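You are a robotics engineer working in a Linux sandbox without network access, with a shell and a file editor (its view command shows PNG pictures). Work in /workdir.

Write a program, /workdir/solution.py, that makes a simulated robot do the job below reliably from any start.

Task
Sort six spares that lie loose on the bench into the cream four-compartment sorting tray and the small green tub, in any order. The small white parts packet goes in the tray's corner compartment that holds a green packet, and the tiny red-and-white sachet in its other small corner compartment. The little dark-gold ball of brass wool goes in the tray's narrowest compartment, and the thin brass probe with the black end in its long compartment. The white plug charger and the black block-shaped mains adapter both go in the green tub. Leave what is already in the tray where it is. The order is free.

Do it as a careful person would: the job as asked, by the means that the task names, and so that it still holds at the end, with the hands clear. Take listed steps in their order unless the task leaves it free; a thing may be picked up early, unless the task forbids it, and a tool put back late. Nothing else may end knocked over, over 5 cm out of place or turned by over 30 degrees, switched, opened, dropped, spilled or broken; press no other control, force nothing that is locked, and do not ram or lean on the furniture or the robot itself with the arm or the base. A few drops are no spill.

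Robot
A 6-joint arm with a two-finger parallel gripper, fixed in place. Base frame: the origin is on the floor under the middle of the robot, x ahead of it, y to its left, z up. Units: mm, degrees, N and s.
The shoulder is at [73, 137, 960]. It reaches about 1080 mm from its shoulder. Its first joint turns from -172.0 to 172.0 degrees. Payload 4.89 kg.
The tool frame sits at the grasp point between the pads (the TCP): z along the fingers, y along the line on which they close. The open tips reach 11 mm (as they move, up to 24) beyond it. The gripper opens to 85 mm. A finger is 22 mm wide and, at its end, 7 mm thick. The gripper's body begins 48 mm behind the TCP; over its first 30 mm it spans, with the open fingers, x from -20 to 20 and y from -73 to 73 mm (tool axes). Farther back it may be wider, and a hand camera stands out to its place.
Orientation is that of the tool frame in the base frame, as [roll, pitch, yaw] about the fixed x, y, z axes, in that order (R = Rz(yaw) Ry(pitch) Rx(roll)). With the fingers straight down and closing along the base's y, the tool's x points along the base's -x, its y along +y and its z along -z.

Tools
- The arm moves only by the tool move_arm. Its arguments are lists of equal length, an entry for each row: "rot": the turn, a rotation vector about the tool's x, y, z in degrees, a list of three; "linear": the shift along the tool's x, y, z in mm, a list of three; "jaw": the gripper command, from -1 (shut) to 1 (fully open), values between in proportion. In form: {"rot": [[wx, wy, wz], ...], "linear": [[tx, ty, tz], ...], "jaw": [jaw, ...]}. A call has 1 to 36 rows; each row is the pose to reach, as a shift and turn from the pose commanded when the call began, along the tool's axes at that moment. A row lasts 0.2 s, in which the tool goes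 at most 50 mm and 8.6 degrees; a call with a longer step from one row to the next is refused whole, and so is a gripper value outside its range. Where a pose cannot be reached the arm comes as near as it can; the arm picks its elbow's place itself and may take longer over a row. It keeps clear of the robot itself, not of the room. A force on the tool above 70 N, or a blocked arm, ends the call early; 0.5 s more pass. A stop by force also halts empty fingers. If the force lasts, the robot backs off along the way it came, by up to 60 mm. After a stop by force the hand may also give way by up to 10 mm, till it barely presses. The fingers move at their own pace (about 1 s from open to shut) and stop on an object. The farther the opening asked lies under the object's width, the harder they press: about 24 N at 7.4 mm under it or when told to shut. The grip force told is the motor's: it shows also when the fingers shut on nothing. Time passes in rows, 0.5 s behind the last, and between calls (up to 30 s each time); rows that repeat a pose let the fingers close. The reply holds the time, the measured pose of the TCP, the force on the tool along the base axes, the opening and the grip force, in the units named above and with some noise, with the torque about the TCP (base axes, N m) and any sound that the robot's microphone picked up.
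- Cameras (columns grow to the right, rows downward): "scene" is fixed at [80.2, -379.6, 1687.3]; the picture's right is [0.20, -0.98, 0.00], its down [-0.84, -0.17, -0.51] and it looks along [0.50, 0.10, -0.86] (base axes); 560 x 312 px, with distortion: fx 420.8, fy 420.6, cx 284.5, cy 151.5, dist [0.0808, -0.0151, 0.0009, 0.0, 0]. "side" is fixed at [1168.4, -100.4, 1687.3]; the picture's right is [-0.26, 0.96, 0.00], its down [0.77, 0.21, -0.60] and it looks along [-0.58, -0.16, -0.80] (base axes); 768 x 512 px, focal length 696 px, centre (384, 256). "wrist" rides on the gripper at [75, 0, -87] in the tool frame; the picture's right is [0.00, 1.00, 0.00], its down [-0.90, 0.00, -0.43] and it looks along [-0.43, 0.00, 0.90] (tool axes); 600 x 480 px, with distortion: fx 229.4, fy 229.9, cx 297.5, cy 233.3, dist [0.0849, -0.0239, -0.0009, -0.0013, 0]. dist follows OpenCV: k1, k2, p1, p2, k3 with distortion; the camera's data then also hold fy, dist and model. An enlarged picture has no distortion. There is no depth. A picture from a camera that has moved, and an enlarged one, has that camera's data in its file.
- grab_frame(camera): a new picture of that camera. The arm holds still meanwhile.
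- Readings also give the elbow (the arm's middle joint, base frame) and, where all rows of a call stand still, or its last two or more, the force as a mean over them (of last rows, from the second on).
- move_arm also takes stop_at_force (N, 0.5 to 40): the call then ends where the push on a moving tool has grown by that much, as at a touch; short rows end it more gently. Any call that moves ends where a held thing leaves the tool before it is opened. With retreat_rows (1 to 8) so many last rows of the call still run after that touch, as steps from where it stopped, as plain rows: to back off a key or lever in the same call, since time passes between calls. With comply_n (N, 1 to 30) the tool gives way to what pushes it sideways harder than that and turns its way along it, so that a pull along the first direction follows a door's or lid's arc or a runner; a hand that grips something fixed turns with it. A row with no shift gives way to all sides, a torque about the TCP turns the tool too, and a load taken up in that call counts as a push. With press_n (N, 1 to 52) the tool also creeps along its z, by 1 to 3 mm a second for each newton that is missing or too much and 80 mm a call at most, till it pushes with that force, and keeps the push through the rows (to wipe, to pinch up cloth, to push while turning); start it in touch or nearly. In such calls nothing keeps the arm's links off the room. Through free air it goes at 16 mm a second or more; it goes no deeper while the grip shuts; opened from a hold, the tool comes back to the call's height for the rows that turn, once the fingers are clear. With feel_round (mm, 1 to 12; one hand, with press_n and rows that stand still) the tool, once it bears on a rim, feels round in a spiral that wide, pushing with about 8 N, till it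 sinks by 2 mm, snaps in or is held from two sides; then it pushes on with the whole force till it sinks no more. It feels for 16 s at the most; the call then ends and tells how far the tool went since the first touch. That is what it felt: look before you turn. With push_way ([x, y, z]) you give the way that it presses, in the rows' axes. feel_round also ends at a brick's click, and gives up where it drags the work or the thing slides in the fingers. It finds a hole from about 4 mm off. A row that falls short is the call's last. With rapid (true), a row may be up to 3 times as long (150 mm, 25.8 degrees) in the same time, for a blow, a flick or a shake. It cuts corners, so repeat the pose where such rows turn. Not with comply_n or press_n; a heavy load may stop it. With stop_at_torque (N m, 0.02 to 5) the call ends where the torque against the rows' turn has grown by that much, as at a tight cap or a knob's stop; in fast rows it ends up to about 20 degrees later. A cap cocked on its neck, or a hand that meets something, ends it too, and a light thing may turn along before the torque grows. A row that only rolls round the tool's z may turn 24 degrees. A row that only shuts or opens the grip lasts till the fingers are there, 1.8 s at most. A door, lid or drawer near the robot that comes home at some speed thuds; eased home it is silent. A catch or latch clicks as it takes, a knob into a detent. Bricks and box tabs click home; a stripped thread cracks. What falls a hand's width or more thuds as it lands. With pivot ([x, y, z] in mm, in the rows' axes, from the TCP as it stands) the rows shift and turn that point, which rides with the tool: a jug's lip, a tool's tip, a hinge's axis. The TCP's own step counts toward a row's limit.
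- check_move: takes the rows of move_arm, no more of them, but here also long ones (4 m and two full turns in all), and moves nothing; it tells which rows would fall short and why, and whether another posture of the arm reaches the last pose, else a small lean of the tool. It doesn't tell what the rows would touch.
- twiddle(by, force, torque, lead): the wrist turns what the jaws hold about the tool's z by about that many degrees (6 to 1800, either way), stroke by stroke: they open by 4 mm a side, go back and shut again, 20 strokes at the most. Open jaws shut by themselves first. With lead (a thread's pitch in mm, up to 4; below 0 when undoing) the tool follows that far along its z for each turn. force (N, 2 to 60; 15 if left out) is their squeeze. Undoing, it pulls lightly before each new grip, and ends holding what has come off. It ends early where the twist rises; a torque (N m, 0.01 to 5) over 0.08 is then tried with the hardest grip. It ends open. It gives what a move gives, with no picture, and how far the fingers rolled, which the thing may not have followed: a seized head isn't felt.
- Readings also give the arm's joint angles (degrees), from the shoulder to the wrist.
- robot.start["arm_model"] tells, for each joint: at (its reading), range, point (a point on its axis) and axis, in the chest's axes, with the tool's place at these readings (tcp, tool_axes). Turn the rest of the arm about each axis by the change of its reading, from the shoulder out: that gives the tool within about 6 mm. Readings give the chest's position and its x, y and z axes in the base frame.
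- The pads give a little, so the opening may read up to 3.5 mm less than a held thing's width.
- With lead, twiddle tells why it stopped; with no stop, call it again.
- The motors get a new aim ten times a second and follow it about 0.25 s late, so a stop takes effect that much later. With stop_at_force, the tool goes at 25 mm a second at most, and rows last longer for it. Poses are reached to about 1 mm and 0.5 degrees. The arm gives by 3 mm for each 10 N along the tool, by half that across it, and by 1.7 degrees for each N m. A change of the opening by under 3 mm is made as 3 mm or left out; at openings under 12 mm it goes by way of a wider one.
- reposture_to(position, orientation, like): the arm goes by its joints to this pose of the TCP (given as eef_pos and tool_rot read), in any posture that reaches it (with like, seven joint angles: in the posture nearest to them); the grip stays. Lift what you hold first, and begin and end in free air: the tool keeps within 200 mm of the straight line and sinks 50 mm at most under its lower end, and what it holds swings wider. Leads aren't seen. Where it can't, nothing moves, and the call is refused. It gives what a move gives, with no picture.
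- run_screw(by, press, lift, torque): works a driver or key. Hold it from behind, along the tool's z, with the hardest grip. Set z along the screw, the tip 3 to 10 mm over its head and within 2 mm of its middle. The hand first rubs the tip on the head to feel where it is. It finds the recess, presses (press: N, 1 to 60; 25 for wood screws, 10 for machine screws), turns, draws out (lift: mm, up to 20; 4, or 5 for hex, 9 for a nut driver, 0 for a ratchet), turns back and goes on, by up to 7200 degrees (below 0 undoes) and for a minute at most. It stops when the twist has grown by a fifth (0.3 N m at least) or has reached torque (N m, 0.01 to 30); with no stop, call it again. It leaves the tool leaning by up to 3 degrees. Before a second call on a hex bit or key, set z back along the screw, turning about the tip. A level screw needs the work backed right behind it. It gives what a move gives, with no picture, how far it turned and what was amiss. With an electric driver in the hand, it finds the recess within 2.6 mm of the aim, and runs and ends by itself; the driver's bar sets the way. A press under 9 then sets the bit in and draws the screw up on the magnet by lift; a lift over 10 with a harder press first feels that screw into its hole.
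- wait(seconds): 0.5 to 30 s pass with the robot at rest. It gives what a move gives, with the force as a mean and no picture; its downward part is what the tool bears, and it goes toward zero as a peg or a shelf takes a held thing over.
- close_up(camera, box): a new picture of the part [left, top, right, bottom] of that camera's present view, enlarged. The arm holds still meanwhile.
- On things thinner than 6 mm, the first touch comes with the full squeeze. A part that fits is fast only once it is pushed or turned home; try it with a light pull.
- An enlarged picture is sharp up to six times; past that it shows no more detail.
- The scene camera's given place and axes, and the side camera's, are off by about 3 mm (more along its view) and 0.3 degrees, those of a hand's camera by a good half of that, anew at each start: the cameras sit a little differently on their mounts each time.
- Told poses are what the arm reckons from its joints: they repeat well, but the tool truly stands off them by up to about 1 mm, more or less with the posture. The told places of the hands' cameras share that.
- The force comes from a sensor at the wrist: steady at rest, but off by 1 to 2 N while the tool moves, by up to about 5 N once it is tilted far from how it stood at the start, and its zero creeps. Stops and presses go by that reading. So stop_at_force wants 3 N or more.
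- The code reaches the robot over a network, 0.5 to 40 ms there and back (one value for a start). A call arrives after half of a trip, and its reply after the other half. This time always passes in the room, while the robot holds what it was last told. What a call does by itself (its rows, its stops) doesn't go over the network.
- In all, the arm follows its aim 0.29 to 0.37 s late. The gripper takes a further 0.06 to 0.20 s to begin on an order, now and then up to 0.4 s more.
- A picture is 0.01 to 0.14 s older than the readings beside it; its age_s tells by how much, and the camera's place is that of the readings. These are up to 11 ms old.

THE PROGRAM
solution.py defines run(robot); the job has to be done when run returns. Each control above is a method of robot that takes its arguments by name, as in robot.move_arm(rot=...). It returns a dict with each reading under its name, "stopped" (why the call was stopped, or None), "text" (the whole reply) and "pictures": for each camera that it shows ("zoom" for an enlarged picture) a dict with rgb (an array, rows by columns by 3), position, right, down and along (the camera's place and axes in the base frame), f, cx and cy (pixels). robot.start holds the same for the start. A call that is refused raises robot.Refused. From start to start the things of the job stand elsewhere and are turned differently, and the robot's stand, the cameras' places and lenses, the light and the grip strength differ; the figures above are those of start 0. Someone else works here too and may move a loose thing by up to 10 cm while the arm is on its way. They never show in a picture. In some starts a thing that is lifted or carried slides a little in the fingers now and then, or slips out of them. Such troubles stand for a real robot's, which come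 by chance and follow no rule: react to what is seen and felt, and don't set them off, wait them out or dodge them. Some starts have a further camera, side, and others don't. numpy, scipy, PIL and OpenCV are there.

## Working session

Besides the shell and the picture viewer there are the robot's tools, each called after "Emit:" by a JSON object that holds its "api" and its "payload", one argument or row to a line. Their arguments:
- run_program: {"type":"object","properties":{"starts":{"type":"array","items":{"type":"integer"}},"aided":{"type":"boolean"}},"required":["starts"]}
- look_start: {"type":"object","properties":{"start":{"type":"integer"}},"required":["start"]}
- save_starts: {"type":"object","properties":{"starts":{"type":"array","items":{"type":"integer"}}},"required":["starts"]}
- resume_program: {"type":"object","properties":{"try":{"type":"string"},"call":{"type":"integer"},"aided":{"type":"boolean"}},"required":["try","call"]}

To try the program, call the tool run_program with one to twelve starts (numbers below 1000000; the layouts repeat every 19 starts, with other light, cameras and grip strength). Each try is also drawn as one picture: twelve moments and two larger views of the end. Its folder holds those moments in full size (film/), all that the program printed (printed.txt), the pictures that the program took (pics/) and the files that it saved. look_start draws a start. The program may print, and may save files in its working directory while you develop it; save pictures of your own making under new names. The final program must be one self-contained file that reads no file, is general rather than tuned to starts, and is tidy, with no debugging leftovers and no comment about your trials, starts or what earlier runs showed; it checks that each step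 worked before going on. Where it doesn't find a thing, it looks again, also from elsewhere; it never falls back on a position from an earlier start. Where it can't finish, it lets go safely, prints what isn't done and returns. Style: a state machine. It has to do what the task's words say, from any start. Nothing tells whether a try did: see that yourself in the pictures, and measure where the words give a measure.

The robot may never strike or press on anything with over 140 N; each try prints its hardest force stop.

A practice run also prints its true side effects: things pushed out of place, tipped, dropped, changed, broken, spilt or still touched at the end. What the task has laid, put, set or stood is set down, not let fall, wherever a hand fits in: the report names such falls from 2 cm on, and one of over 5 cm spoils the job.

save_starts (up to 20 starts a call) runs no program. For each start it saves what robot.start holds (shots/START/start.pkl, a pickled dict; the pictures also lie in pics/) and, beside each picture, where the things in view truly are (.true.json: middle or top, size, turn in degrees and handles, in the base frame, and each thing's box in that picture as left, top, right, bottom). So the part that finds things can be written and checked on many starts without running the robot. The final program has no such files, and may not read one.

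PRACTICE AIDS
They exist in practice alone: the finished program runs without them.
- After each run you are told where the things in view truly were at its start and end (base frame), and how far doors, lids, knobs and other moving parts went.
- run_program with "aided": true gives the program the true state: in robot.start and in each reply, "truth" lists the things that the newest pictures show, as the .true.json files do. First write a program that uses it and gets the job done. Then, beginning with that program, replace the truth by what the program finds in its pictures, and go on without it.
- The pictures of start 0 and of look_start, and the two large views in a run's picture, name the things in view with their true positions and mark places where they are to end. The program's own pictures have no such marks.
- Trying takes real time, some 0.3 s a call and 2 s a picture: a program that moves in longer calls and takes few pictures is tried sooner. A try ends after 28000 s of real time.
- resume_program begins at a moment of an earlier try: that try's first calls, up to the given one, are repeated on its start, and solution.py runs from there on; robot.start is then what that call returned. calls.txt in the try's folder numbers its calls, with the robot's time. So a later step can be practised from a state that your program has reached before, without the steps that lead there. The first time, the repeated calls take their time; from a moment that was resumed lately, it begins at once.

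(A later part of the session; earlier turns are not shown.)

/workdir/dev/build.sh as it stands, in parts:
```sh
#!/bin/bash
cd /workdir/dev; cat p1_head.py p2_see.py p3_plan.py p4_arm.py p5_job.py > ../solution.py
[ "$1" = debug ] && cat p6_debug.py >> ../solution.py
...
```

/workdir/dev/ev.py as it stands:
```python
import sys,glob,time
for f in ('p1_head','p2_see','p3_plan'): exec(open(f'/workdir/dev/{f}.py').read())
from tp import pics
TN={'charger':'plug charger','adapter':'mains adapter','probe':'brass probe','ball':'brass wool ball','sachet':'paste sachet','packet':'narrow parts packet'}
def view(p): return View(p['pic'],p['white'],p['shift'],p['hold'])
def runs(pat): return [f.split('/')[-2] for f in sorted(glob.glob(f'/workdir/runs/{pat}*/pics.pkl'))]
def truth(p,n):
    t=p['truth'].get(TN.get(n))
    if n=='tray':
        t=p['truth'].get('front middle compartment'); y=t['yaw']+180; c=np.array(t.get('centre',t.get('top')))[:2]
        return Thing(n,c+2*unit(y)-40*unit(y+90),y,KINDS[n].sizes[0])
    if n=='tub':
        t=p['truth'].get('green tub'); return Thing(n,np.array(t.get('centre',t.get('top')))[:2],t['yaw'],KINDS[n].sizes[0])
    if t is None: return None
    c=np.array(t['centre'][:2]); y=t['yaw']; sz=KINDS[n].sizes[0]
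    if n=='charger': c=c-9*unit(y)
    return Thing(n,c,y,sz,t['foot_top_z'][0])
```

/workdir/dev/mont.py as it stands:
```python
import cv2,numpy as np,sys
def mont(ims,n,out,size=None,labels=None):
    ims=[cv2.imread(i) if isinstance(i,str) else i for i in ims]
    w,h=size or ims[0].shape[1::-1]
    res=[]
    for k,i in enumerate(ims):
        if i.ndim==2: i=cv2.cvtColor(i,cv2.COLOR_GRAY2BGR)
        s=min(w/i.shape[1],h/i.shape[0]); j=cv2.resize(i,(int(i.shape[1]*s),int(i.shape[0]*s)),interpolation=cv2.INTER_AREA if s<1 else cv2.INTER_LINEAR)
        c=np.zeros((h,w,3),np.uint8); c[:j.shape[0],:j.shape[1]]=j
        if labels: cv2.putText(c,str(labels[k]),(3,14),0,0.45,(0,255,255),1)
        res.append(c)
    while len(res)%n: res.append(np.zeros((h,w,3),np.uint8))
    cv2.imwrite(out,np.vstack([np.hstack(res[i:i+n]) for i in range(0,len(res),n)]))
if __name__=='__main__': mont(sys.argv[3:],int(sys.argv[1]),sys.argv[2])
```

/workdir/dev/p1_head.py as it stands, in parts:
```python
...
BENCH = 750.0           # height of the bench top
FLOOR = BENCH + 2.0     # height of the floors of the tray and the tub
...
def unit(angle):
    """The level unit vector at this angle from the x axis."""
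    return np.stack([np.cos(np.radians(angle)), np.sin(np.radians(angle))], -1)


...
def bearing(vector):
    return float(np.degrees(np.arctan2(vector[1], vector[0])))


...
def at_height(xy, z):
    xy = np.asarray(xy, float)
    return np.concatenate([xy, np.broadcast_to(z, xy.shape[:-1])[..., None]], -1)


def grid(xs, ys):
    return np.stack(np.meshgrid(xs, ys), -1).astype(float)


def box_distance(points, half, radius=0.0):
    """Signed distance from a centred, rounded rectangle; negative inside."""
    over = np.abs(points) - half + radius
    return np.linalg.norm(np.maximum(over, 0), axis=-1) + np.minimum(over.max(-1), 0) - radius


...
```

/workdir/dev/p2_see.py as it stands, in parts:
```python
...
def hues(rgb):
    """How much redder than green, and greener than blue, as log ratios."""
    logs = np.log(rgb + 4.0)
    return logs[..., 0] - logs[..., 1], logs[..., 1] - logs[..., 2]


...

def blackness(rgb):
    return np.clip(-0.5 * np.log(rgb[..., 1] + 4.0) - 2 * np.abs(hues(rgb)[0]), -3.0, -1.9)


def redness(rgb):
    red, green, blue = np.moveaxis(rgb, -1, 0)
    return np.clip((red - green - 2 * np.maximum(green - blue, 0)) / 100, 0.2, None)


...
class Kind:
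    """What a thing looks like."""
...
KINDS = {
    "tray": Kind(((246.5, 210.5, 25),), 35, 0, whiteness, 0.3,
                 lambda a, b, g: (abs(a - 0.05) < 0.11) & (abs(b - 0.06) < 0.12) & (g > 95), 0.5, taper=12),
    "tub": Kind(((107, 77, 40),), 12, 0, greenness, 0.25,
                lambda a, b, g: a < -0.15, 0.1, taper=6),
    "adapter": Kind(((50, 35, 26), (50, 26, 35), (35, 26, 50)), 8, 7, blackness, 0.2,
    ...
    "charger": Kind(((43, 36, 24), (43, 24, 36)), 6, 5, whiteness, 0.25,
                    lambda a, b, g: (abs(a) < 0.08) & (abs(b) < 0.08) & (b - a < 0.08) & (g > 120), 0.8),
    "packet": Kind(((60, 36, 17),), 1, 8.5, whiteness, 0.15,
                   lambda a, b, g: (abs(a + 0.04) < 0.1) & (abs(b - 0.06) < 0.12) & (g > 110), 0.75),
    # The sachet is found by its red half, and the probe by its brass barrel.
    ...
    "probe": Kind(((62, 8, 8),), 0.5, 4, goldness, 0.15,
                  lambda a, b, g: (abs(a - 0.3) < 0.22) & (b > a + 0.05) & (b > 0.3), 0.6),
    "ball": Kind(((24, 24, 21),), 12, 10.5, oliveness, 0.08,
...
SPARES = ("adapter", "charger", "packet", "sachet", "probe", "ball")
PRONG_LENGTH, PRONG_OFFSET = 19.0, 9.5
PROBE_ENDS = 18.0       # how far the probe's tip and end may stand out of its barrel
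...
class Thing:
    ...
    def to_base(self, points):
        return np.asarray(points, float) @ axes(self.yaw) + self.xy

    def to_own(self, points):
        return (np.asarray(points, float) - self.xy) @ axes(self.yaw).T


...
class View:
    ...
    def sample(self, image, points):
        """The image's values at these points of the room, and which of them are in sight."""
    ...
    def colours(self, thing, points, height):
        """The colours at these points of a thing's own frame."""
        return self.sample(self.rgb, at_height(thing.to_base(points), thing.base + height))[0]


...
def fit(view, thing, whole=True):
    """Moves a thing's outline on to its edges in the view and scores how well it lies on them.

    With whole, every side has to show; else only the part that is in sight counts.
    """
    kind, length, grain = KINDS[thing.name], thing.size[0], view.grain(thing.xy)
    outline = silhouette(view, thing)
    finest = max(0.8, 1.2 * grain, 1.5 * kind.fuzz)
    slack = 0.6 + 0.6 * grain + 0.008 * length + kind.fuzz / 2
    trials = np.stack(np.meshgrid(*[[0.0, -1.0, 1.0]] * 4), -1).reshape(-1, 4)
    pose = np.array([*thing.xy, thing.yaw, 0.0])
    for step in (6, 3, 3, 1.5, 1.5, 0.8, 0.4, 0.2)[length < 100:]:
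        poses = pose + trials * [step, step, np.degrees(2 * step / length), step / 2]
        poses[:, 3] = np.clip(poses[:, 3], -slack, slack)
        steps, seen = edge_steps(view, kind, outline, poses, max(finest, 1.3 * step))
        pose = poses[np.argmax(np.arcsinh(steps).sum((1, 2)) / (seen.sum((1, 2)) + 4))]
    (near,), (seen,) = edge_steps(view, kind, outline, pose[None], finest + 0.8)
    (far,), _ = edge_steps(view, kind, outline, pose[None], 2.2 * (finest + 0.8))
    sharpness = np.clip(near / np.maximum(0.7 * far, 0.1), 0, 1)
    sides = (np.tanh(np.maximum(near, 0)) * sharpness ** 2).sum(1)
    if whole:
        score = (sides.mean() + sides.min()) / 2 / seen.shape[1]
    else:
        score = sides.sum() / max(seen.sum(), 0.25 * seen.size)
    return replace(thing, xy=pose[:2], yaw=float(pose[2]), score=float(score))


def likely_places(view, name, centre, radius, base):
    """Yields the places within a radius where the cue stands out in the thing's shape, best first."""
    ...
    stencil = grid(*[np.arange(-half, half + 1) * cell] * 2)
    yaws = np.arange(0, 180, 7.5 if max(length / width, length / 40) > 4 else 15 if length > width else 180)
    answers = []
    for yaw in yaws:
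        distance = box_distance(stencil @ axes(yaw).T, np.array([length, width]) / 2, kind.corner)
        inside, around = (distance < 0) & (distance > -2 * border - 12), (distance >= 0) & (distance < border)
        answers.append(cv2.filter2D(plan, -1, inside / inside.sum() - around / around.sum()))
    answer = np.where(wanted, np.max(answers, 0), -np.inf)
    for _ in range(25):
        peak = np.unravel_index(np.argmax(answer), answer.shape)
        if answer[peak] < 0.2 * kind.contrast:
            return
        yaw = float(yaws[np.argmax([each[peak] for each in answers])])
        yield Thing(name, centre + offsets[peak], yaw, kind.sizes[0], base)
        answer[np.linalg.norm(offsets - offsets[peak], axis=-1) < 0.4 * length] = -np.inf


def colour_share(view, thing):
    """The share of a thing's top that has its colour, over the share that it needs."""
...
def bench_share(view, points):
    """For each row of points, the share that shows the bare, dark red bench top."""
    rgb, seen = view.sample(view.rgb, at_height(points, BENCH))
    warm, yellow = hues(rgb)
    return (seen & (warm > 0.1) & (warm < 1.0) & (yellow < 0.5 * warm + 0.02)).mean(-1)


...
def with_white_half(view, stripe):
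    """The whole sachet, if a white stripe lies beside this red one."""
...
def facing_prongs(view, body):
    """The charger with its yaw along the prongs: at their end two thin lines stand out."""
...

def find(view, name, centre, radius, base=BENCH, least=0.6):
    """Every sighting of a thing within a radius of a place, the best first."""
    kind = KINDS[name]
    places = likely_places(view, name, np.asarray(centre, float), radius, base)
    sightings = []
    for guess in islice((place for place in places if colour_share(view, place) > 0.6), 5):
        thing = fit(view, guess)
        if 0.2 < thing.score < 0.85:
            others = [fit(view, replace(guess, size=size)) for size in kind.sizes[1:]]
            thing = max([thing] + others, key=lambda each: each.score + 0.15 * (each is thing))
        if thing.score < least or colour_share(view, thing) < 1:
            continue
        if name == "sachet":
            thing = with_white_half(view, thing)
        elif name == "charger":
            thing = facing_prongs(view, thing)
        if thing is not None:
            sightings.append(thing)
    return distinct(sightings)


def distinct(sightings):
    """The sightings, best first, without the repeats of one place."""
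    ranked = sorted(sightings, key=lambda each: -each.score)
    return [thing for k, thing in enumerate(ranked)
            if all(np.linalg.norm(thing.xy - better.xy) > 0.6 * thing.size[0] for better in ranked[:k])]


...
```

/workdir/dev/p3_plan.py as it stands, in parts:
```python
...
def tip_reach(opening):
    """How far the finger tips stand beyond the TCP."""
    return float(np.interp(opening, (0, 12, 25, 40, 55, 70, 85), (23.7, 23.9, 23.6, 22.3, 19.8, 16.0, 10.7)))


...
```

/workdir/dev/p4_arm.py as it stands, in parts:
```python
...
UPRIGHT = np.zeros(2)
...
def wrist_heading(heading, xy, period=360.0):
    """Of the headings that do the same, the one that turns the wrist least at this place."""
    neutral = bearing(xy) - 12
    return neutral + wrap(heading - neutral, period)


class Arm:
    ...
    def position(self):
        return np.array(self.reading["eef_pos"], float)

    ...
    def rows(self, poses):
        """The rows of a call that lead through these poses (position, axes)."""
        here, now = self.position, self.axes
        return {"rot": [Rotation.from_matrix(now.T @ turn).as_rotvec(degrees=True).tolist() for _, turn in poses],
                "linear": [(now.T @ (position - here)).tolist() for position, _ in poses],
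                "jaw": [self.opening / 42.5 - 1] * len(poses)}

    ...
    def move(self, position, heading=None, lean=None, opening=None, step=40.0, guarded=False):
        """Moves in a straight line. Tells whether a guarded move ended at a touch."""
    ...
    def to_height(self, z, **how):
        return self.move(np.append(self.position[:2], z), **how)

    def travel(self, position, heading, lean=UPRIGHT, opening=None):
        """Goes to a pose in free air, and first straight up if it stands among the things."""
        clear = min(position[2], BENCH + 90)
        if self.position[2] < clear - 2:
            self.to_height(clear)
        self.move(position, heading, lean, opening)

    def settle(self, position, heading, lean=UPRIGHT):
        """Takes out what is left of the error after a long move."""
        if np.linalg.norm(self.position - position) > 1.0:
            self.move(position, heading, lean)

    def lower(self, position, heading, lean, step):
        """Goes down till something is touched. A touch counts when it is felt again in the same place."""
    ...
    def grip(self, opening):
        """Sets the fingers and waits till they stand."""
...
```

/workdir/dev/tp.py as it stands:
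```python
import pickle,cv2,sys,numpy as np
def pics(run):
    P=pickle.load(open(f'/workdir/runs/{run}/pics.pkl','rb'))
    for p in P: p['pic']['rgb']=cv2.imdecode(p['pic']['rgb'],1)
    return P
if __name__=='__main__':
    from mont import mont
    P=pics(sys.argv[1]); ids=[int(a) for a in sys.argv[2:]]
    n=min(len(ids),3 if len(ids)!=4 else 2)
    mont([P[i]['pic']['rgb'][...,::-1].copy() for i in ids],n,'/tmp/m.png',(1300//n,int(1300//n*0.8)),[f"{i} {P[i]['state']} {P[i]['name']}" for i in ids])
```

View /tmp/a.png

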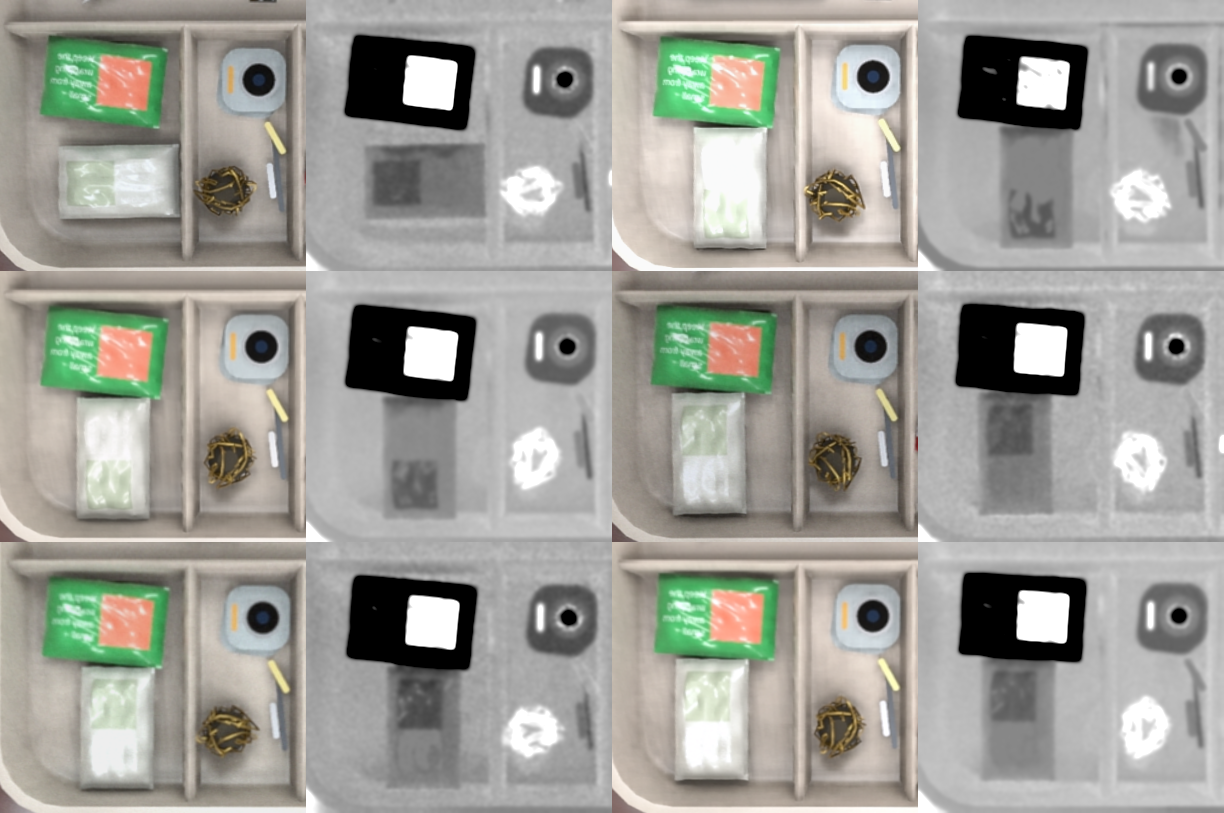

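```bash
cd /workdir/dev; python3 - <<'E'
s=open('p2_see.py').read()
s=s.replace('''def blackness(rgb):''','''def cool_whiteness(rgb):
    """Like whiteness, but low on cream too."""
    return np.clip(np.log(rgb[..., 2] + 4.0), 3.8, None) - 8 * np.clip(np.abs(hues(rgb)[0] + 0.025) - 0.025, 0, 0.1)


def blackness(rgb):''')
s=s.replace('''Kind(((60, 36, 17),), 1, 8.5, whiteness, 0.15,
                   lambda a, b, g: (abs(a + 0.04) < 0.1) & (abs(b - 0.06) < 0.12) & (g > 110), 0.75),''','''Kind(((60, 36, 17),), 1, 8.5, cool_whiteness, 0.17,
                   lambda a, b, g: (abs(a + 0.04) < 0.08) & (abs(b - 0.06) < 0.12) & (g > 110), 0.75),''')
s=s.replace("(b - a < 0.08) & (g > 120), 0.8)","(b - a < 0.07) & (g > 120), 0.85)")
s=s.replace('''PRONG_LENGTH,''','''LOOKALIKES = {"charger": "packet", "packet": "charger"}
PRONG_LENGTH,''',1)
s=s.replace('''def find(view,''','''def is_lookalike(view, thing):
    """Whether the other white thing fits this place better."""
    other = LOOKALIKES.get(thing.name)
    if other is None:
        return False
    rivals = [fit(view, place) for place in islice(likely_places(view, other, thing.xy, 18, thing.base), 1)]
    return any(rival.score > thing.score and colour_share(view, rival) >= 1 for rival in rivals)


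def find(view,''')
s=s.replace("if thing.score < least or colour_share(view, thing) < 1:","if thing.score < least or colour_share(view, thing) < 1 or is_lookalike(view, thing):")
open('p2_see.py','w').write(s)
E
cat > ev1.py <<'E'
from ev import *
from multiprocessing import Pool
import collections
names=sys.argv[2].split(',') if len(sys.argv)>2 else SPARES
def job(r):
    P=pics(r); out=[]
    for i,p in enumerate(P):
        if p['hold']: continue
        v=view(p); high=v.position[2]>1030 and p['pic']['rgb'].shape[0]==480
        if not high and p['state'] not in('look','check','final_check','map_tray'): continue
        tray,tub=truth(p,'tray'),truth(p,'tub')
        for n in names:
            t=truth(p,n)
            if t is None: continue
            if high: 
                c=v.position[:2]+80*unit(bearing(v.position)); F=find(v,n,c,440,least=.5); mode='wide'; R=440
                F=[f for f in F if bench_share(v,(f.xy+(np.hypot(*f.size[:2])/2+10)*unit(np.arange(0,360,10.)))[None])[0]>.35]
            elif p['state']=='look': c=p['pose'][0][:2]-40*unit(bearing(-p['pose'][1][:,0])); R=110; F=find(v,n,c,R,least=.6); mode='look'
            else:
                k=tray if v.position[2]>1000 else tub; c=k.xy; R=np.hypot(*k.size[:2])/2; mode='in_'+k.name
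                F=[]
                for b in (FLOOR,FLOOR+9,FLOOR+20): F+=[f for f in find(v,n,c,R,b,least=.5) if box_distance(k.to_own(f.xy),np.array(k.size[:2])/2)<0]
                F=distinct(F)
            corners=t.to_base(np.array([[1,1],[1,-1],[-1,1],[-1,-1]])*(np.array(t.size[:2])/2+5))
            vis=v.sample(v.rgb,at_height(corners,t.base+t.size[2]/2)[None])[1].all() and np.linalg.norm(t.xy-c)<R
            inside=[k.name for k in (tray,tub) if box_distance(k.to_own(t.xy),np.array(k.size[:2])/2)<0]
            if mode.startswith('in_'): vis=vis and inside==[mode[3:]]
            elif inside: vis=False
            hit=[f for f in F if np.linalg.norm(f.xy-t.xy)<14]
            if vis: out.append((n,mode,'hit' if hit else 'miss',r[:3]+r[9:],i,hit[0].score if hit else 0))
            for f in F:
                if f not in [] and np.linalg.norm(f.xy-t.xy)>=14: out.append((n,mode,'false',r[:3]+r[9:],i,f.score))
    return out
if __name__=='__main__':
    O=sum(Pool(8).map(job,sum([runs(a) for a in sys.argv[1].split(',')],[])),[])
    G=collections.defaultdict(list)
    for o in O: G[o[:2]].append(o[2:])
    for k in sorted(G):
        g=G[k]; h=[x[3] for x in g if x[0]=='hit']; m=[x for x in g if x[0]=='miss']; f=sorted([x for x in g if x[0]=='false'],key=lambda x:-x[3])
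        print(k,'hits',len(h),np.percentile(h,[0,10,50]).round(2) if h else '','miss',len(m),['%s:%d'%x[1:3] for x in m[:4]],'false',len(f),['%s:%d:%.2f'%x[1:] for x in f[:4]])
E
sed -i 's/if f not in \[\] and /if /' ev1.py; nproc; export OMP_NUM_THREADS=1; time python3 ev1.py 005,010
```

```text
2
('adapter', 'in_tub') hits 28 [0.82 0.86 0.94] miss 0 [] false 0 []
('adapter', 'look') hits 7 [0.98 0.99 0.99] miss 0 [] false 0 []
('adapter', 'wide') hits 15 [0.95 0.96 0.99] miss 11 ['0050:2', '0050:6', '0100:2', '0100:6'] false 2 ['0101:7:0.53', '0102:4:0.52']
('ball', 'in_tray') hits 17 [1. 1. 1.] miss 0 [] false 0 []
('ball', 'look') hits 18 [0.96 0.99 1.  ] miss 0 [] false 0 []
('ball', 'wide') hits 20 [0.8  0.97 1.  ] miss 14 ['0050:2', '0050:7', '0100:2', '0100:7'] false 3 ['0104:41:0.87', '0050:7:0.66', '0100:41:0.56']
('charger', 'in_tub') hits 14 [0.86 0.87 0.92] miss 0 [] false 0 []
('charger', 'look') hits 8 [0.88 0.92 1.  ] miss 4 ['0101:18', '0104:38', '0104:39', '0104:40'] false 0 []
('charger', 'wide') hits 20 [0.54 0.56 0.75] miss 18 ['0050:2', '0050:6', '0050:7', '0100:7'] false 0 []
('packet', 'in_tray') hits 34 [0.79 0.93 0.97] miss 0 [] false 5 ['0100:33:0.53', '0101:52:0.53', '0100:23:0.51', '0100:20:0.51']
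('packet', 'look') hits 8 [0.99 1.   1.  ] miss 0 [] false 4 ['0100:64:0.86', '0100:61:0.85', '0100:69:0.84', '0100:70:0.79']
('packet', 'wide') hits 24 [0.92 0.95 1.  ] miss 0 [] false 24 ['0104:48:0.76', '0105:3:0.73', '0101:2:0.71', '0104:3:0.71']
('probe', 'in_tray') hits 23 [0.97 0.98 0.99] miss 1 ['0101:50'] false 0 []
('probe', 'look') hits 7 [1. 1. 1.] miss 1 ['0104:23'] false 0 []
('probe', 'wide') hits 32 [0.88 0.98 1.  ] miss 13 ['0050:2', '0050:6', '0050:25', '0050:27'] false 1 ['0103:4:0.53']
('sachet', 'in_tray') hits 24 [0.97 0.97 0.98] miss 0 [] false 0 []
('sachet', 'look') hits 22 [0.67 0.79 0.97] miss 2 ['0104:14', '0104:15'] false 0 []
('sachet', 'wide') hits 39 [0.89 0.99 0.99] miss 1 ['0104:6'] false 0 []
real	3m47.054s
user	6m31.287s
sys	0m9.964s
```

```bash
cd /workdir/dev; cat > sh.py <<'E'
import sys,cv2
from tp import pics
from mont import mont
ims=[];lab=[];C={}
for a in sys.argv[1:]:
    r,i=a.split(':'); r=r[:3]+'_start'+r[3:]
    if r not in C: C[r]=pics(r)
    p=C[r][int(i)]; ims.append(p['pic']['rgb'][...,::-1].copy()); lab.append(f"{a} {p['state']} {p['name']}")
n=min(len(ims),3 if len(ims)!=4 else 2); mont(ims,n,'/tmp/m.png',(1400//n,int(1400//n*.8)),lab)
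E
python3 sh.py 0050:2 0050:6 0101:18 0104:38 0104:39 0104:14 0104:41 0100:64 0101:24
```

```text
(no output)
```

View /tmp/m.png

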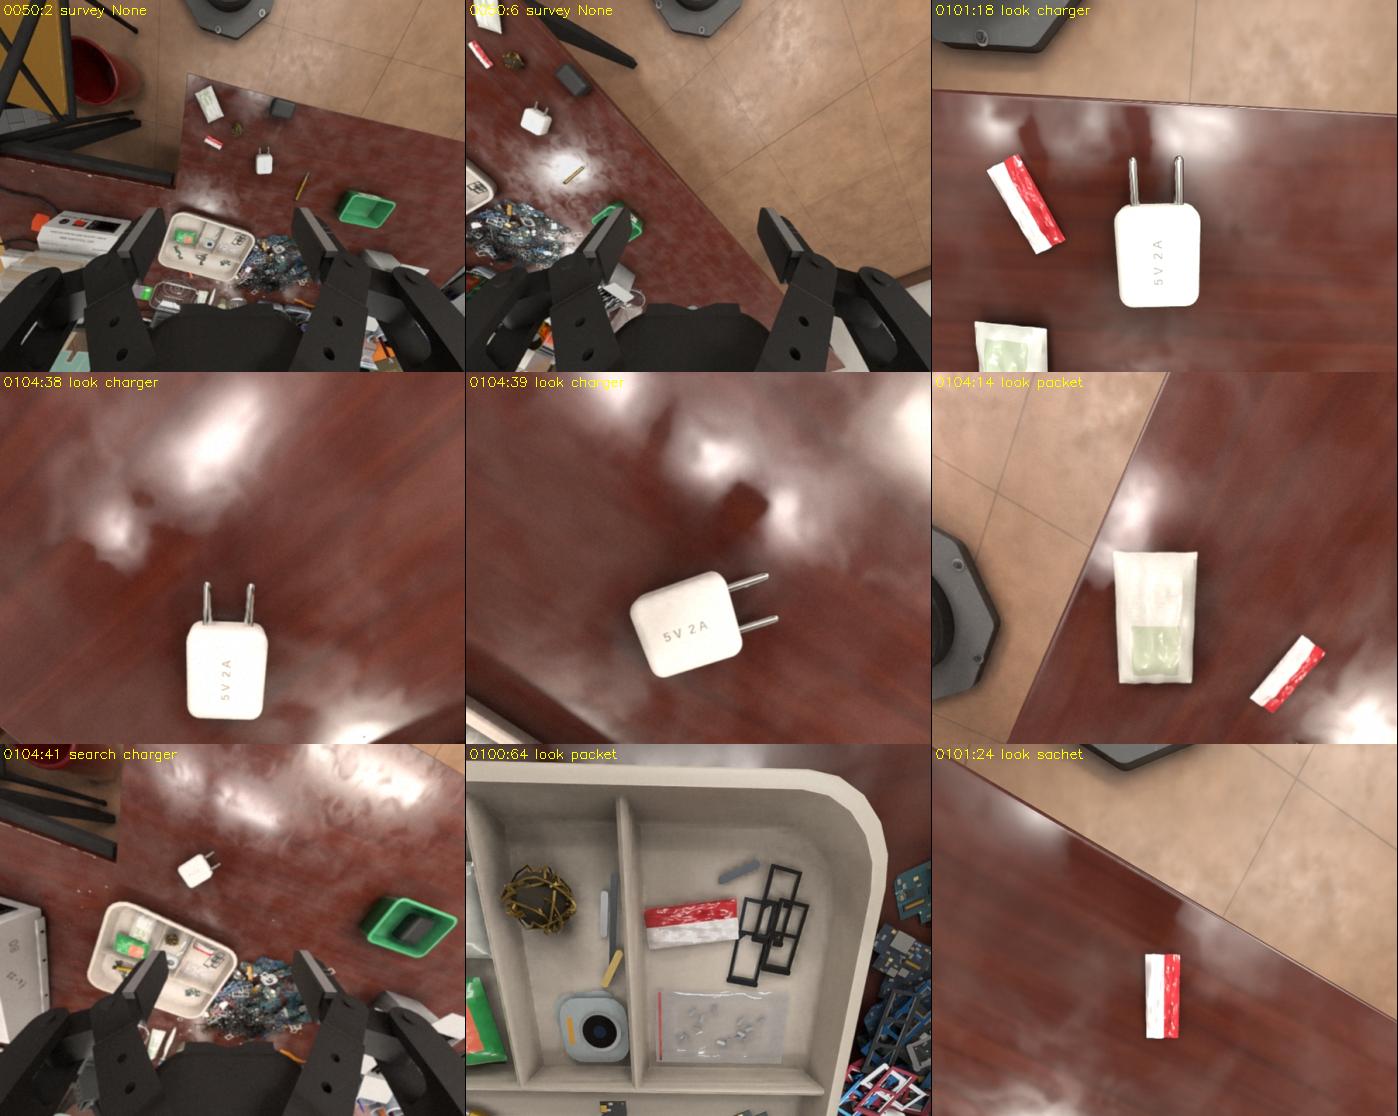

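```bash
cd /workdir/dev; cat > dbg.py <<'E'
from ev import *
C={}
def dbg(a,n):
    r,i=a.split(':'); r=r[:3]+'_start'+r[3:]
    if r not in C: C[r]=pics(r)
    p=C[r][int(i)]; v=view(p); t=truth(p,n); R=440 if v.position[2]>1030 else 110
    print(a,n,'true',t.xy,round(t.yaw%180),'fit@true %.2f'%fit(v,t).score,'col %.2f'%colour_share(v,t))
    for k,g in enumerate(likely_places(v,n,t.xy,R,BENCH)):
        if np.linalg.norm(g.xy-t.xy)<20:
            f=fit(v,g); print('   rank',k,g.xy.round(),g.yaw,'col %.2f'%colour_share(v,g),'->',f.xy.round(),round(f.yaw),'%.2f col %.2f'%(f.score,colour_share(v,f)),is_lookalike(v,f),'bench %.2f'%bench_share(v,(f.xy+(np.hypot(*f.size[:2])/2+10)*unit(np.arange(0,360,10.)))[None])[0])
if __name__=='__main__':
    for a in sys.argv[1:]: dbg(*a.split('/'))
E
python3 dbg.py 0104:38/charger 0104:39/charger 0101:18/charger 0050:2/charger 0050:2/adapter 0050:2/ball 0050:2/probe 0104:14/sachet 0101:24/sachet 0104:23/probe 0101:50/probe
```

```text
0104:38 charger true [ 619.78440168 -345.96575228] 95 fit@true 0.90 col 1.18
   rank 0 [ 622. -355.] 0.0 col 1.17 -> [ 623. -353.] 5 0.28 col 1.17 True bench 0.97
   rank 1 [ 622. -337.] 0.0 col 1.13 -> [ 621. -342.] 5 0.24 col 1.18 True bench 0.86
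   rank 11 [ 604. -351.] 165.0 col 0.63 -> [ 614. -349.] 171 0.10 col 0.99 True bench 0.94
0104:39 charger true [ 619.78440168 -345.96575228] 95 fit@true 0.99 col 1.18
   rank 0 [ 622. -341.] 0.0 col 1.15 -> [ 624. -344.] 2 0.29 col 1.07 True bench 0.97
   rank 1 [ 622. -359.] 0.0 col 1.04 -> [ 623. -352.] 5 0.26 col 1.11 True bench 0.94
   rank 11 [ 604. -344.] 15.0 col 0.70 -> [ 613. -345.] 8 0.10 col 1.00 True bench 0.92
   rank 12 [ 640. -344.] 105.0 col 0.54 -> [ 629. -346.] 94 0.21 col 1.05 True bench 0.94
0101:18 charger true [570.79238622 -80.90453126] 139 fit@true 1.00 col 1.18
   rank 0 [576. -83.] 45.0 col 1.16 -> [576. -82.] 50 0.25 col 1.10 True bench 0.97
   rank 2 [562. -72.] 45.0 col 1.05 -> [569. -77.] 47 0.24 col 1.18 True bench 0.92
   rank 10 [562. -94.] 135.0 col 0.64 -> [569. -84.] 140 0.22 col 1.18 True bench 0.94
0050:2 charger true [ 576.87157736 -261.36328658] 151 fit@true 0.93 col 1.18
   rank 0 [ 580. -266.] 45.0 col 1.16 -> [ 580. -264.] 63 0.53 col 1.18 False bench 1.00
   rank 2 [ 565. -255.] 45.0 col 1.09 -> [ 571. -260.] 61 0.42 col 1.18 False bench 0.92
   rank 11 [ 591. -251.] 135.0 col 0.55 -> [ 580. -262.] 139 0.55 col 1.17 False bench 0.94
   rank 15 [ 562. -273.] 165.0 col 0.76 -> [ 572. -266.] 181 0.37 col 1.14 True bench 0.94
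0050:2 adapter true [ 489. -175.] 44 fit@true 0.99 col 1.33
   rank 1 [ 489. -175.] 45.0 col 1.32 -> [ 488. -176.] 45 0.99 col 1.33 False bench 0.67
0050:2 ball true [ 474. -274.] 47 fit@true 1.00 col 1.12
   rank 12 [ 476. -280.] 0.0 col 1.13 -> [ 472. -276.] 2 1.00 col 1.17 False bench 1.00
   rank 13 [ 468. -272.] 0.0 col 1.13 -> [ 472. -276.] 1 1.00 col 1.16 False bench 1.00
0050:2 probe true [ 690. -209.] 45 fit@true 0.05 col 0.33
   rank 0 [ 681. -207.] 135.0 col 1.33 -> [ 681. -203.] 136 0.20 col 1.33 False bench 0.81
   rank 1 [ 699. -223.] 142.5 col 1.41 -> [ 696. -217.] 135 0.29 col 1.67 False bench 0.61
0104:14 sachet true [ 695. -102.] 40 fit@true 0.78 col 0.01
   rank 0 [ 700. -106.] 37.5 col 1.97 -> [ 700. -106.] 40 0.81 col 1.99 False bench 0.83
   rank 1 [ 687. -117.] 37.5 col 1.78 -> [ 686. -119.] 42 0.23 col 1.79 False bench 0.56
   rank 2 [713. -96.] 37.5 col 1.82 -> [712. -96.] 42 0.24 col 1.82 False bench 0.81
   rank 6 [ 679. -102.] 120.0 col 1.24 -> [ 678. -103.] 124 0.24 col 1.29 False bench 0.89
   rank 10 [696. -91.] 165.0 col 1.07 -> [696. -92.] 170 0.21 col 1.10 False bench 0.97
0101:24 sachet true [ 516. -112.] 162 fit@true 0.79 col 0.44
   rank 0 [ 518. -107.] 165.0 col 1.97 -> [ 518. -107.] 162 0.78 col 2.00 False bench 1.00
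   rank 1 [ 534. -111.] 165.0 col 1.29 -> [ 533. -111.] 163 0.24 col 1.39 False bench 0.94
   rank 2 [ 503. -102.] 165.0 col 1.66 -> [ 501. -102.] 163 0.23 col 1.59 False bench 0.78
   rank 6 [ 522. -123.] 45.0 col 0.39 -> [ 521. -121.] 35 0.23 col 0.53 False bench 1.00
   rank 8 [ 505. -119.] 90.0 col 1.38 -> [ 505. -118.] 92 0.17 col 1.32 False bench 0.97
0104:23 probe true [ 726. -174.] 45 fit@true 0.09 col 0.33
   rank 0 [ 728. -176.] 135.0 col 1.67 -> [ 731. -178.] 135 0.33 col 1.65 False bench 0.72
0101:50 probe true [ 729. -492.] 131 fit@true 0.11 col 0.22
   rank 0 [ 733. -490.] 37.5 col 0.77 -> [ 734. -490.] 37 0.93 col 0.81 False bench 0.03
```

```bash
cd /workdir/dev; python3 - <<'E'
s=open('p2_see.py').read()
old=s[s.index("def is_lookalike("):s.index("def distinct(")]
new='''def best_fit(view, guess):
    """The best fit near a guess, which may be off along a slim thing, or a squat thing's wrong way round."""
    length, width, _ = guess.size
    if length > 2 * width:
        starts = [replace(guess, xy=guess.to_base([shift * length, 0])) for shift in (-0.18, 0.18)]
    else:
        starts = [replace(guess, yaw=guess.yaw + turn) for turn in (90, 45, -45) if length > width]
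    best = fit(view, guess)
    for start in starts:
        if 0.1 < best.score < 0.85:
            best = max(best, fit(view, start), key=lambda each: each.score)
    if 0.2 < best.score < 0.85:
        others = [fit(view, replace(best, size=size, yaw=best.yaw + turn))
                  for size in KINDS[guess.name].sizes[1:] for turn in (0, 90)]
        best = max([best] + others, key=lambda each: each.score + 0.15 * (each is best))
    return best


def is_lookalike(view, thing):
    """Whether the other white thing fits this place better."""
    if thing.name not in LOOKALIKES or thing.score > 0.93:
        return False
    places = likely_places(view, LOOKALIKES[thing.name], thing.xy, 18, thing.base)
    rivals = [best_fit(view, place) for place in islice(places, 1)]
    return any(rival.score > thing.score and colour_share(view, rival) >= 1 for rival in rivals)


def on_bench(view, thing):
    """Whether a good part of what lies round the thing is bare bench."""
    ring = thing.xy + (np.hypot(*thing.size[:2]) / 2 + 10) * unit(np.arange(0, 360, 10.0))
    return bench_share(view, ring[None])[0] > 0.3


def find(view, name, centre, radius, base=BENCH, least=0.6, possible=lambda view, thing: True):
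    """Every sighting of a thing at a possible place within a radius, the best first."""
    places = likely_places(view, name, np.asarray(centre, float), radius, base)
    sightings = []
    for guess in islice((place for place in places if colour_share(view, place) > 0.6 and possible(view, place)), 6):
        if any(np.linalg.norm(guess.xy - seen.xy) < 0.6 * seen.size[0] and seen.score > 0.85 for seen in sightings):
            continue
        thing = best_fit(view, guess)
        if thing.score < least or colour_share(view, thing) < 1:
            continue
        if not possible(view, thing) or is_lookalike(view, thing):
            continue
        if name == "sachet":
            thing = with_white_half(view, thing)
        elif name == "charger":
            thing = facing_prongs(view, thing)
        if thing is not None:
            sightings.append(thing)
    return distinct(sightings)


'''
s=s.replace(old,new)
s=s.replace("for step in (6, 3, 3, 1.5, 1.5, 0.8, 0.4, 0.2)[length < 100:]:","for step in (6, 3, 3, 1.5, 1.5, 0.8, 0.4, 0.2)[thing.size[1] < 30:]:")
s=s.replace("    for _ in range(25):\n","    for _ in range(40):\n")
s=s.replace("(b > a + 0.05) & (b > 0.3), 0.6)","(b > a + 0.05) & (b > 0.25), 0.45)")
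open('p2_see.py','w').write(s)
s=open('ev1.py').read()
s=s.replace("F=find(v,n,c,440,least=.5)","F=find(v,n,c,440,least=.5,possible=on_bench)").replace("                F=[f for f in F if bench","                #").replace("Pool(8)","Pool(2)")
s=s.replace("if not high and","if high and p['state']!='survey': continue\n        if not high and")
open('ev1.py','w').write(s)
E
export OMP_NUM_THREADS=1; time python3 ev1.py 010
```

```text
('adapter', 'in_tub') hits 24 [0.86 0.87 0.94] miss 0 [] false 0 []
('adapter', 'look') hits 6 [0.98 0.99 0.99] miss 0 [] false 0 []
('adapter', 'wide') hits 22 [0.95 0.96 0.99] miss 0 [] false 3 ['0102:1:0.56', '0101:7:0.54', '0104:3:0.51']
('ball', 'in_tray') hits 15 [1. 1. 1.] miss 0 [] false 0 []
('ball', 'look') hits 15 [0.96 1.   1.  ] miss 0 [] false 0 []
('ball', 'wide') hits 19 [0.86 0.92 1.  ] miss 5 ['0100:7', '0101:6', '0101:7', '0104:7'] false 8 ['0103:7:0.68', '0100:4:0.66', '0105:7:0.62', '0101:7:0.61']
('charger', 'in_tub') hits 12 [0.86 0.88 0.92] miss 0 [] false 0 []
('charger', 'look') hits 11 [0.88 0.93 1.  ] miss 0 [] false 0 []
('charger', 'wide') hits 23 [0.86 0.91 0.99] miss 0 [] false 3 ['0101:6:1.00', '0104:2:0.99', '0104:7:0.95']
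('packet', 'in_tray') hits 30 [0.85 0.94 0.97] miss 0 [] false 6 ['0101:52:0.53', '0100:33:0.52', '0100:85:0.51', '0100:20:0.51']
('packet', 'look') hits 7 [0.99 1.   1.  ] miss 0 [] false 17 ['0100:66:0.88', '0100:59:0.87', '0100:55:0.86', '0100:64:0.85']
('packet', 'wide') hits 20 [0.92 0.94 1.  ] miss 0 [] false 6 ['0102:0:0.70', '0101:5:0.66', '0103:7:0.64', '0101:1:0.54']
('probe', 'in_tray') hits 21 [0.97 0.98 0.99] miss 0 [] false 0 []
('probe', 'look') hits 6 [1. 1. 1.] miss 1 ['0104:23'] false 0 []
('probe', 'wide') hits 26 [0.77 0.94 1.  ] miss 5 ['0100:2', '0100:6', '0102:6', '0103:1'] false 3 ['0105:1:0.53', '0103:4:0.53', '0100:7:0.52']
('sachet', 'in_tray') hits 24 [0.97 0.97 0.98] miss 0 [] false 0 []
('sachet', 'look') hits 17 [0.68 0.79 0.94] miss 0 [] false 0 []
('sachet', 'wide') hits 24 [0.89 0.98 0.99] miss 1 ['0104:6'] false 0 []
real	3m5.612s
user	5m44.421s
sys	0m4.454s
```

```bash
cd /workdir/dev; python3 - <<'E'
from dbg import *
for r,i in (('010_start1',6),('010_start4',2),('010_start4',7)):
    p=pics(r)[i]; v=view(p)
    print(truth(p,'charger').xy,truth(p,'packet').xy,[(f.xy.round(),f.size,round(f.score,2)) for f in find(v,'charger',v.position[:2]+80*unit(bearing(v.position)),440,least=.5,possible=on_bench)], v.position.round())
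for r,i in (('010_start1',24),('010_start2',24),('010_start4',23)):
    p=pics(r)[i]; v=view(p); t=truth(p,'sachet'); 
    f=find(v,'sachet',t.xy,50)[0]
    pr=v.colours(f,grid(np.linspace(-10,10,9),np.arange(-11,11.1,1.)),2.5)
    print(f.score,(redness(pr).mean(1)*100).round().astype(int), pr[[5,16]].mean(1).round())
E
python3 dbg.py 0100:2/probe 0103:1/probe 0101:7/ball 0100:7/ball; python3 sh.py 0104:23 0100:2 0101:6 0104:2
```

```text
[570.79238622 -80.90453126] [ 567. -184.] [(array([ 566., -173.]), (43, 24, 36), 1.0), (array([573., -79.]), (43, 36, 24), 0.93)] [ 467.  110. 1168.]
[ 619.78440168 -345.96575228] [638. -56.] [(array([632., -61.]), (43, 24, 36), 0.99)] [ 439. -194. 1168.]
[ 619.78440168 -345.96575228] [638. -56.] [(array([635., -60.]), (43, 36, 24), 0.95), (array([ 621., -346.]), (43, 36, 24), 0.86)] [ 341. -339. 1170.]
0.7825758457183838 [ 30  29  28  68 158 159 154 159 159 156 144  23  20  20  20  20  20  20
  20  20  20  21  25] [[248.  89. 100.]
 [251. 251. 251.]]
0.9539932012557983 [ 22  21  20  20  20  20  20  20  20  20  20  50 133 134 134 133 133 125
 139  58  23  23  25] [[246. 242. 243.]
 [231.  98. 105.]]
0.9867149591445923 [ 22  21  21  54 111 119 120 113 109 118 111  30  20  20  20  20  20  20
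  20  20  20  20  20] [[197.  78.  83.]
 [231. 231. 232.]]
0100:2 probe true [ 690. -209.] 45 fit@true 0.05 col 0.44
   rank 0 [ 681. -207.] 135.0 col 1.79 -> [ 681. -203.] 136 0.20 col 1.78 False bench 0.81
   rank 1 [ 699. -223.] 142.5 col 1.89 -> [ 696. -217.] 135 0.29 col 2.22 False bench 0.61
0103:1 probe true [ 690. -138.] 45 fit@true 0.05 col 0.44
   rank 0 [ 692. -146.] 135.0 col 2.07 -> [ 691. -141.] 134 0.33 col 1.99 False bench 0.67
   rank 3 [ 674. -129.] 135.0 col 1.50 -> [ 680. -130.] 136 0.19 col 1.58 False bench 0.53
0101:7 ball true [ 682. -145.] 91 fit@true 1.00 col 1.12
   rank 2 [ 674. -151.] 0.0 col 1.12 -> [ 676. -143.] -13 0.83 col 0.98 False bench 0.83
   rank 9 [ 686. -143.] 0.0 col 1.05 -> [ 684. -145.] 35 1.00 col 1.13 False bench 0.89
   rank 16 [ 684. -155.] 0.0 col 0.77 -> [ 681. -152.] -29 0.76 col 1.07 False bench 0.83
   rank 17 [ 676. -141.] 0.0 col 0.90 -> [ 675. -142.] -19 0.81 col 0.92 False bench 0.81
   rank 19 [ 664. -153.] 0.0 col 0.57 -> [ 675. -144.] -7 0.81 col 1.01 False bench 0.81
   rank 24 [ 667. -143.] 0.0 col 0.57 -> [ 676. -143.] -14 0.85 col 0.98 False bench 0.83
0100:7 ball true [ 474. -274.] 47 fit@true 1.00 col 1.15
   rank 9 [ 466. -272.] 0.0 col 1.05 -> [ 474. -274.] 9 1.00 col 1.16 False bench 1.00
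   rank 13 [ 478. -275.] 0.0 col 0.98 -> [ 474. -275.] 6 1.00 col 1.17 False bench 1.00
   rank 14 [ 468. -282.] 0.0 col 1.00 -> [ 474. -274.] 8 1.00 col 1.16 False bench 1.00
```

View /tmp/m.png

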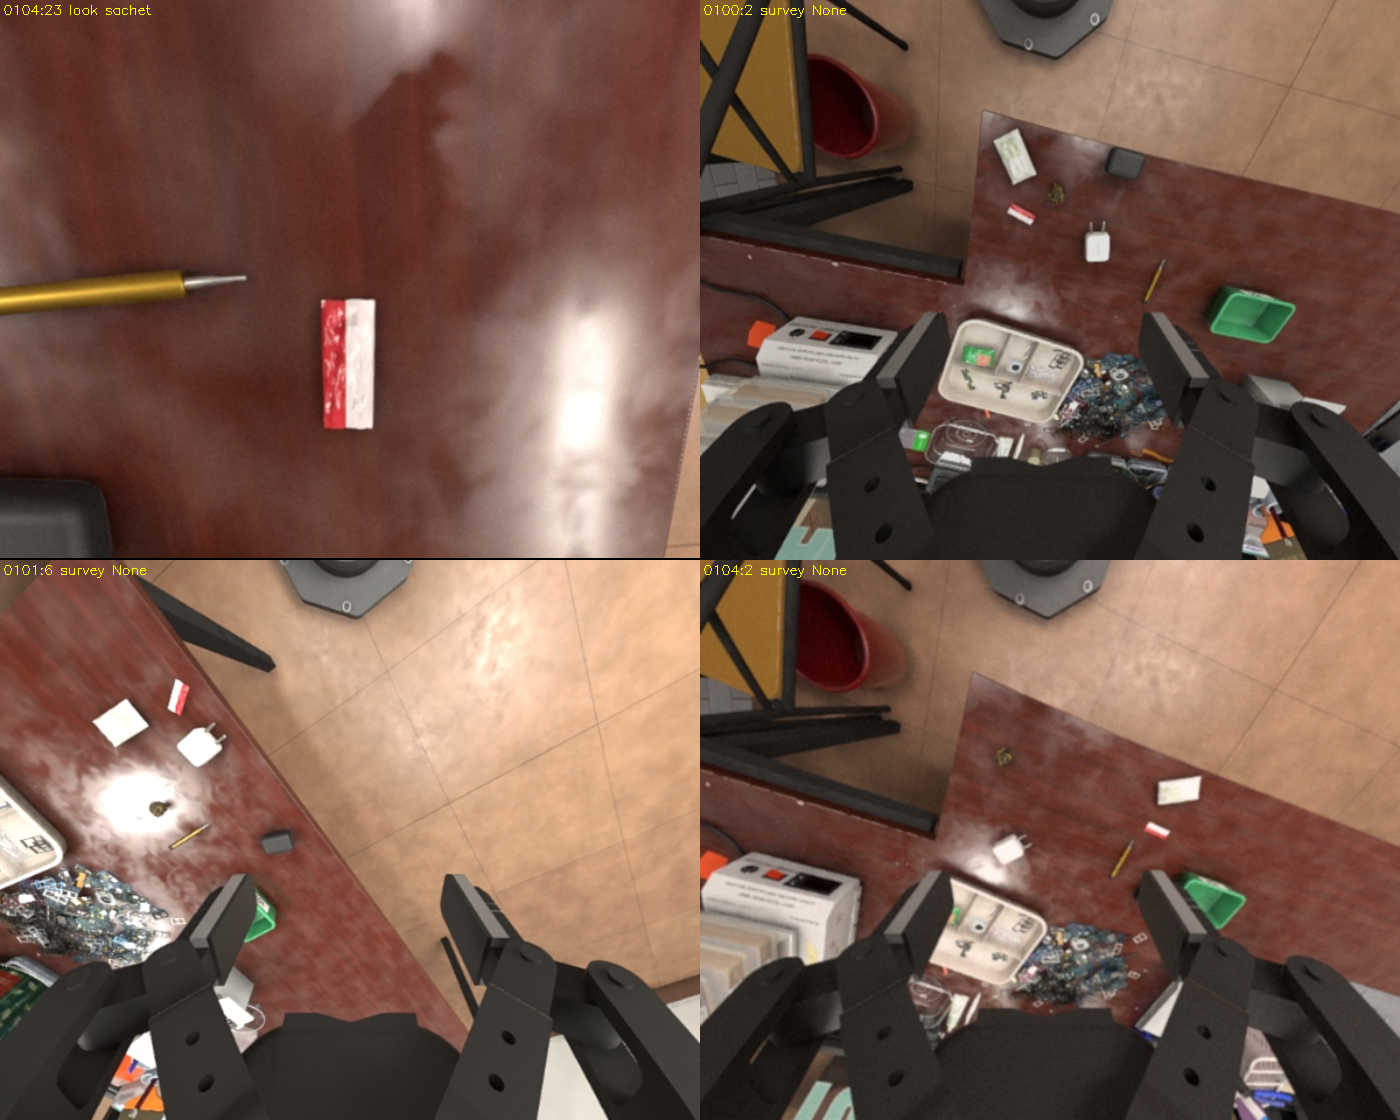

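```bash
cd /workdir/dev
cat > exp1.py <<'E'

def run(robot):
    arm=Arm(robot); L=[]
    def T():
        r=robot.grab_frame(camera='wrist'); 
        return {t['name']:t for t in r['truth']}.get('paste sachet')
    def rel():
        t={t['name']:t for t in arm.reading.get('truth',[])}.get('paste sachet')
        s='%.1f/%.1fN z%.1f F%.0f'%(arm.gap,arm.reading['finger_force'],arm.position[2]-750,arm.reading['ft_force'][2])+(' STOP' if arm.reading['stopped'] else '')
        return s+(' h%d t%d'%(t['centre'][2]-752,t['tilt']) if t else '')
    def still(n,**k): arm.reading=robot.move_arm(**arm.rows([(arm.position,arm.axes)]*n),**k)
    t={t['name']:t for t in robot.start.get('truth',[])}.get('paste sachet') or dict(centre=[518,-104,752],yaw=-20)
    home=np.array(t['centre'][:2]); w=16
    for k,(press,close) in enumerate(EXPS):
        xy=np.array(t['centre'][:2]); h=wrist_heading(t['yaw'],xy,180)
        arm.travel(at_height(xy+30*unit(h),BENCH+100),h,opening=26)
        t=T() or t; xy=np.array(t['centre'][:2])-0.5; h=wrist_heading(t['yaw'],xy,180)
        arm.move(at_height(xy,BENCH+30),h,UPRIGHT); arm.settle(at_height(xy,BENCH+30),h)
        arm.lower(at_height(xy,BENCH+20),h,UPRIGHT,step=1.2)
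        arm.grip(20.5); P={'press_n':press} if press else {}
        if press: still(5,**P)
        S=['F%.1f'%arm.upward_force]
        arm.opening=close; still(8,**P); S.append(rel())
        try:
            stage='lift'; arm.move(arm.position+[0,0,5],step=2); arm.reading=robot.wait(seconds=2); S.append(rel())
            arm.move(arm.position+[0,0,10],step=5)
            stage='shake'
            for s in (1,-1,1,-1): arm.move(arm.position+[20*s,-20*s,0],h+30*(s>0),UPRIGHT,step=30)
            arm.reading=robot.wait(seconds=8)
            S.append('END '+rel())
            arm.move(at_height(home,BENCH+tip_reach(w)+1),h,UPRIGHT,step=10)
        except Blocked as x: S.append('LOST '+stage)
        arm.grip(26)
        L.append(f'p{press} c{close}: '+' | '.join(S))
        open('trace.txt','w').write('\n'.join(L)+'\n')
        arm.to_height(BENCH+100); t=T() or t
EXPS=[(0,15.0),(2,15.0),(4,15.0),(2,13)]*3
E
cat p1_head.py p2_see.py p3_plan.py p4_arm.py exp1.py > ../solution.py
```

```text
(no output)
```

Emit:
{"api": "resume_program", "payload": {
  "try": "010_start1",
  "call": 202,
  "aided": true
}}

```text
start 1: the program ran to its end; ended at 709 s after 225 calls; force stops 0; side effects: none; picture: runs/011_start1/film.png
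truly, at the start (base frame, mm): plug charger middle [564.0, -75.0, 762.0], turned 139.0 degrees; green tub top [849.0, 0.0, 752.0], turned -135.0 degrees; mains adapter middle [699.0, 43.0, 763.0], turned 115.0 degrees; brass wool ball middle [682.0, -145.0, 760.0], turned 91.0 degrees; front middle compartment top [731.0, -394.0, 752.0], turned -144.0 degrees; brass probe middle [726.0, -103.0, 754.0], turned -135.0 degrees; long back compartment top [790.0, -471.0, 752.0], turned -144.0 degrees; paste sachet middle [516.0, -112.0, 752.0], turned -18.0 degrees; front left compartment top [789.0, -352.0, 752.0], turned -144.0 degrees; narrow parts packet middle [567.0, -184.0, 759.0], turned -49.0 degrees; front right compartment top [675.0, -435.0, 752.0], turned -144.0 degrees; short parts packet middle [692.0, -457.0, 761.0], turned -135.0 degrees; antenna strip middle [738.0, -372.0, 753.0], turned -60.0 degrees; middle storage box front latch middle [600.0, -661.0, 906.0], turned to 0.0 degrees (shut 0.0, open 80.0); top storage box front latch middle [598.0, -681.0, 938.0], turned to 0.0 degrees (shut 0.0, open 80.0); bottom storage box front latch middle [601.0, -648.0, 873.0], turned to 0.0 degrees (shut 0.0, open 80.0)
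truly, at the end (base frame, mm): 
truly, parts that move: middle storage box front latch turns from 0 (shut) to 80 (open) degrees: 0 at the start, 0 to 0 on the way, 0 at the end; top storage box front latch turns from 0 (shut) to 80 (open) degrees: 0 at the start, 0 to 0 on the way, 0 at the end; bottom storage box front latch turns from 0 (shut) to 80 (open) degrees: 0 at the start, 0 to 0 on the way, 0 at the end; temperature up key slides from 0 (shut) to 2 (open) mm: -0 at the start, -0 to -0 on the way, -0 at the end; top storage box lid turns from 0 (shut) to 170 (open) degrees: -0 at the start, -0 to -0 on the way, -0 at the end; middle storage box lid turns from 0 (shut) to 170 (open) degrees: -0 at the start, -0 to -0 on the way, -0 at the end; front carton flap turns from 0 (shut) to 190 (open) degrees: 172 at the start, 172 to 172 on the way, 172 at the end; carton lid turns from 0 (shut) to 200 (open) degrees: 187.2 at the start, 187.2 to 187.2 on the way, 187.2 at the end
```

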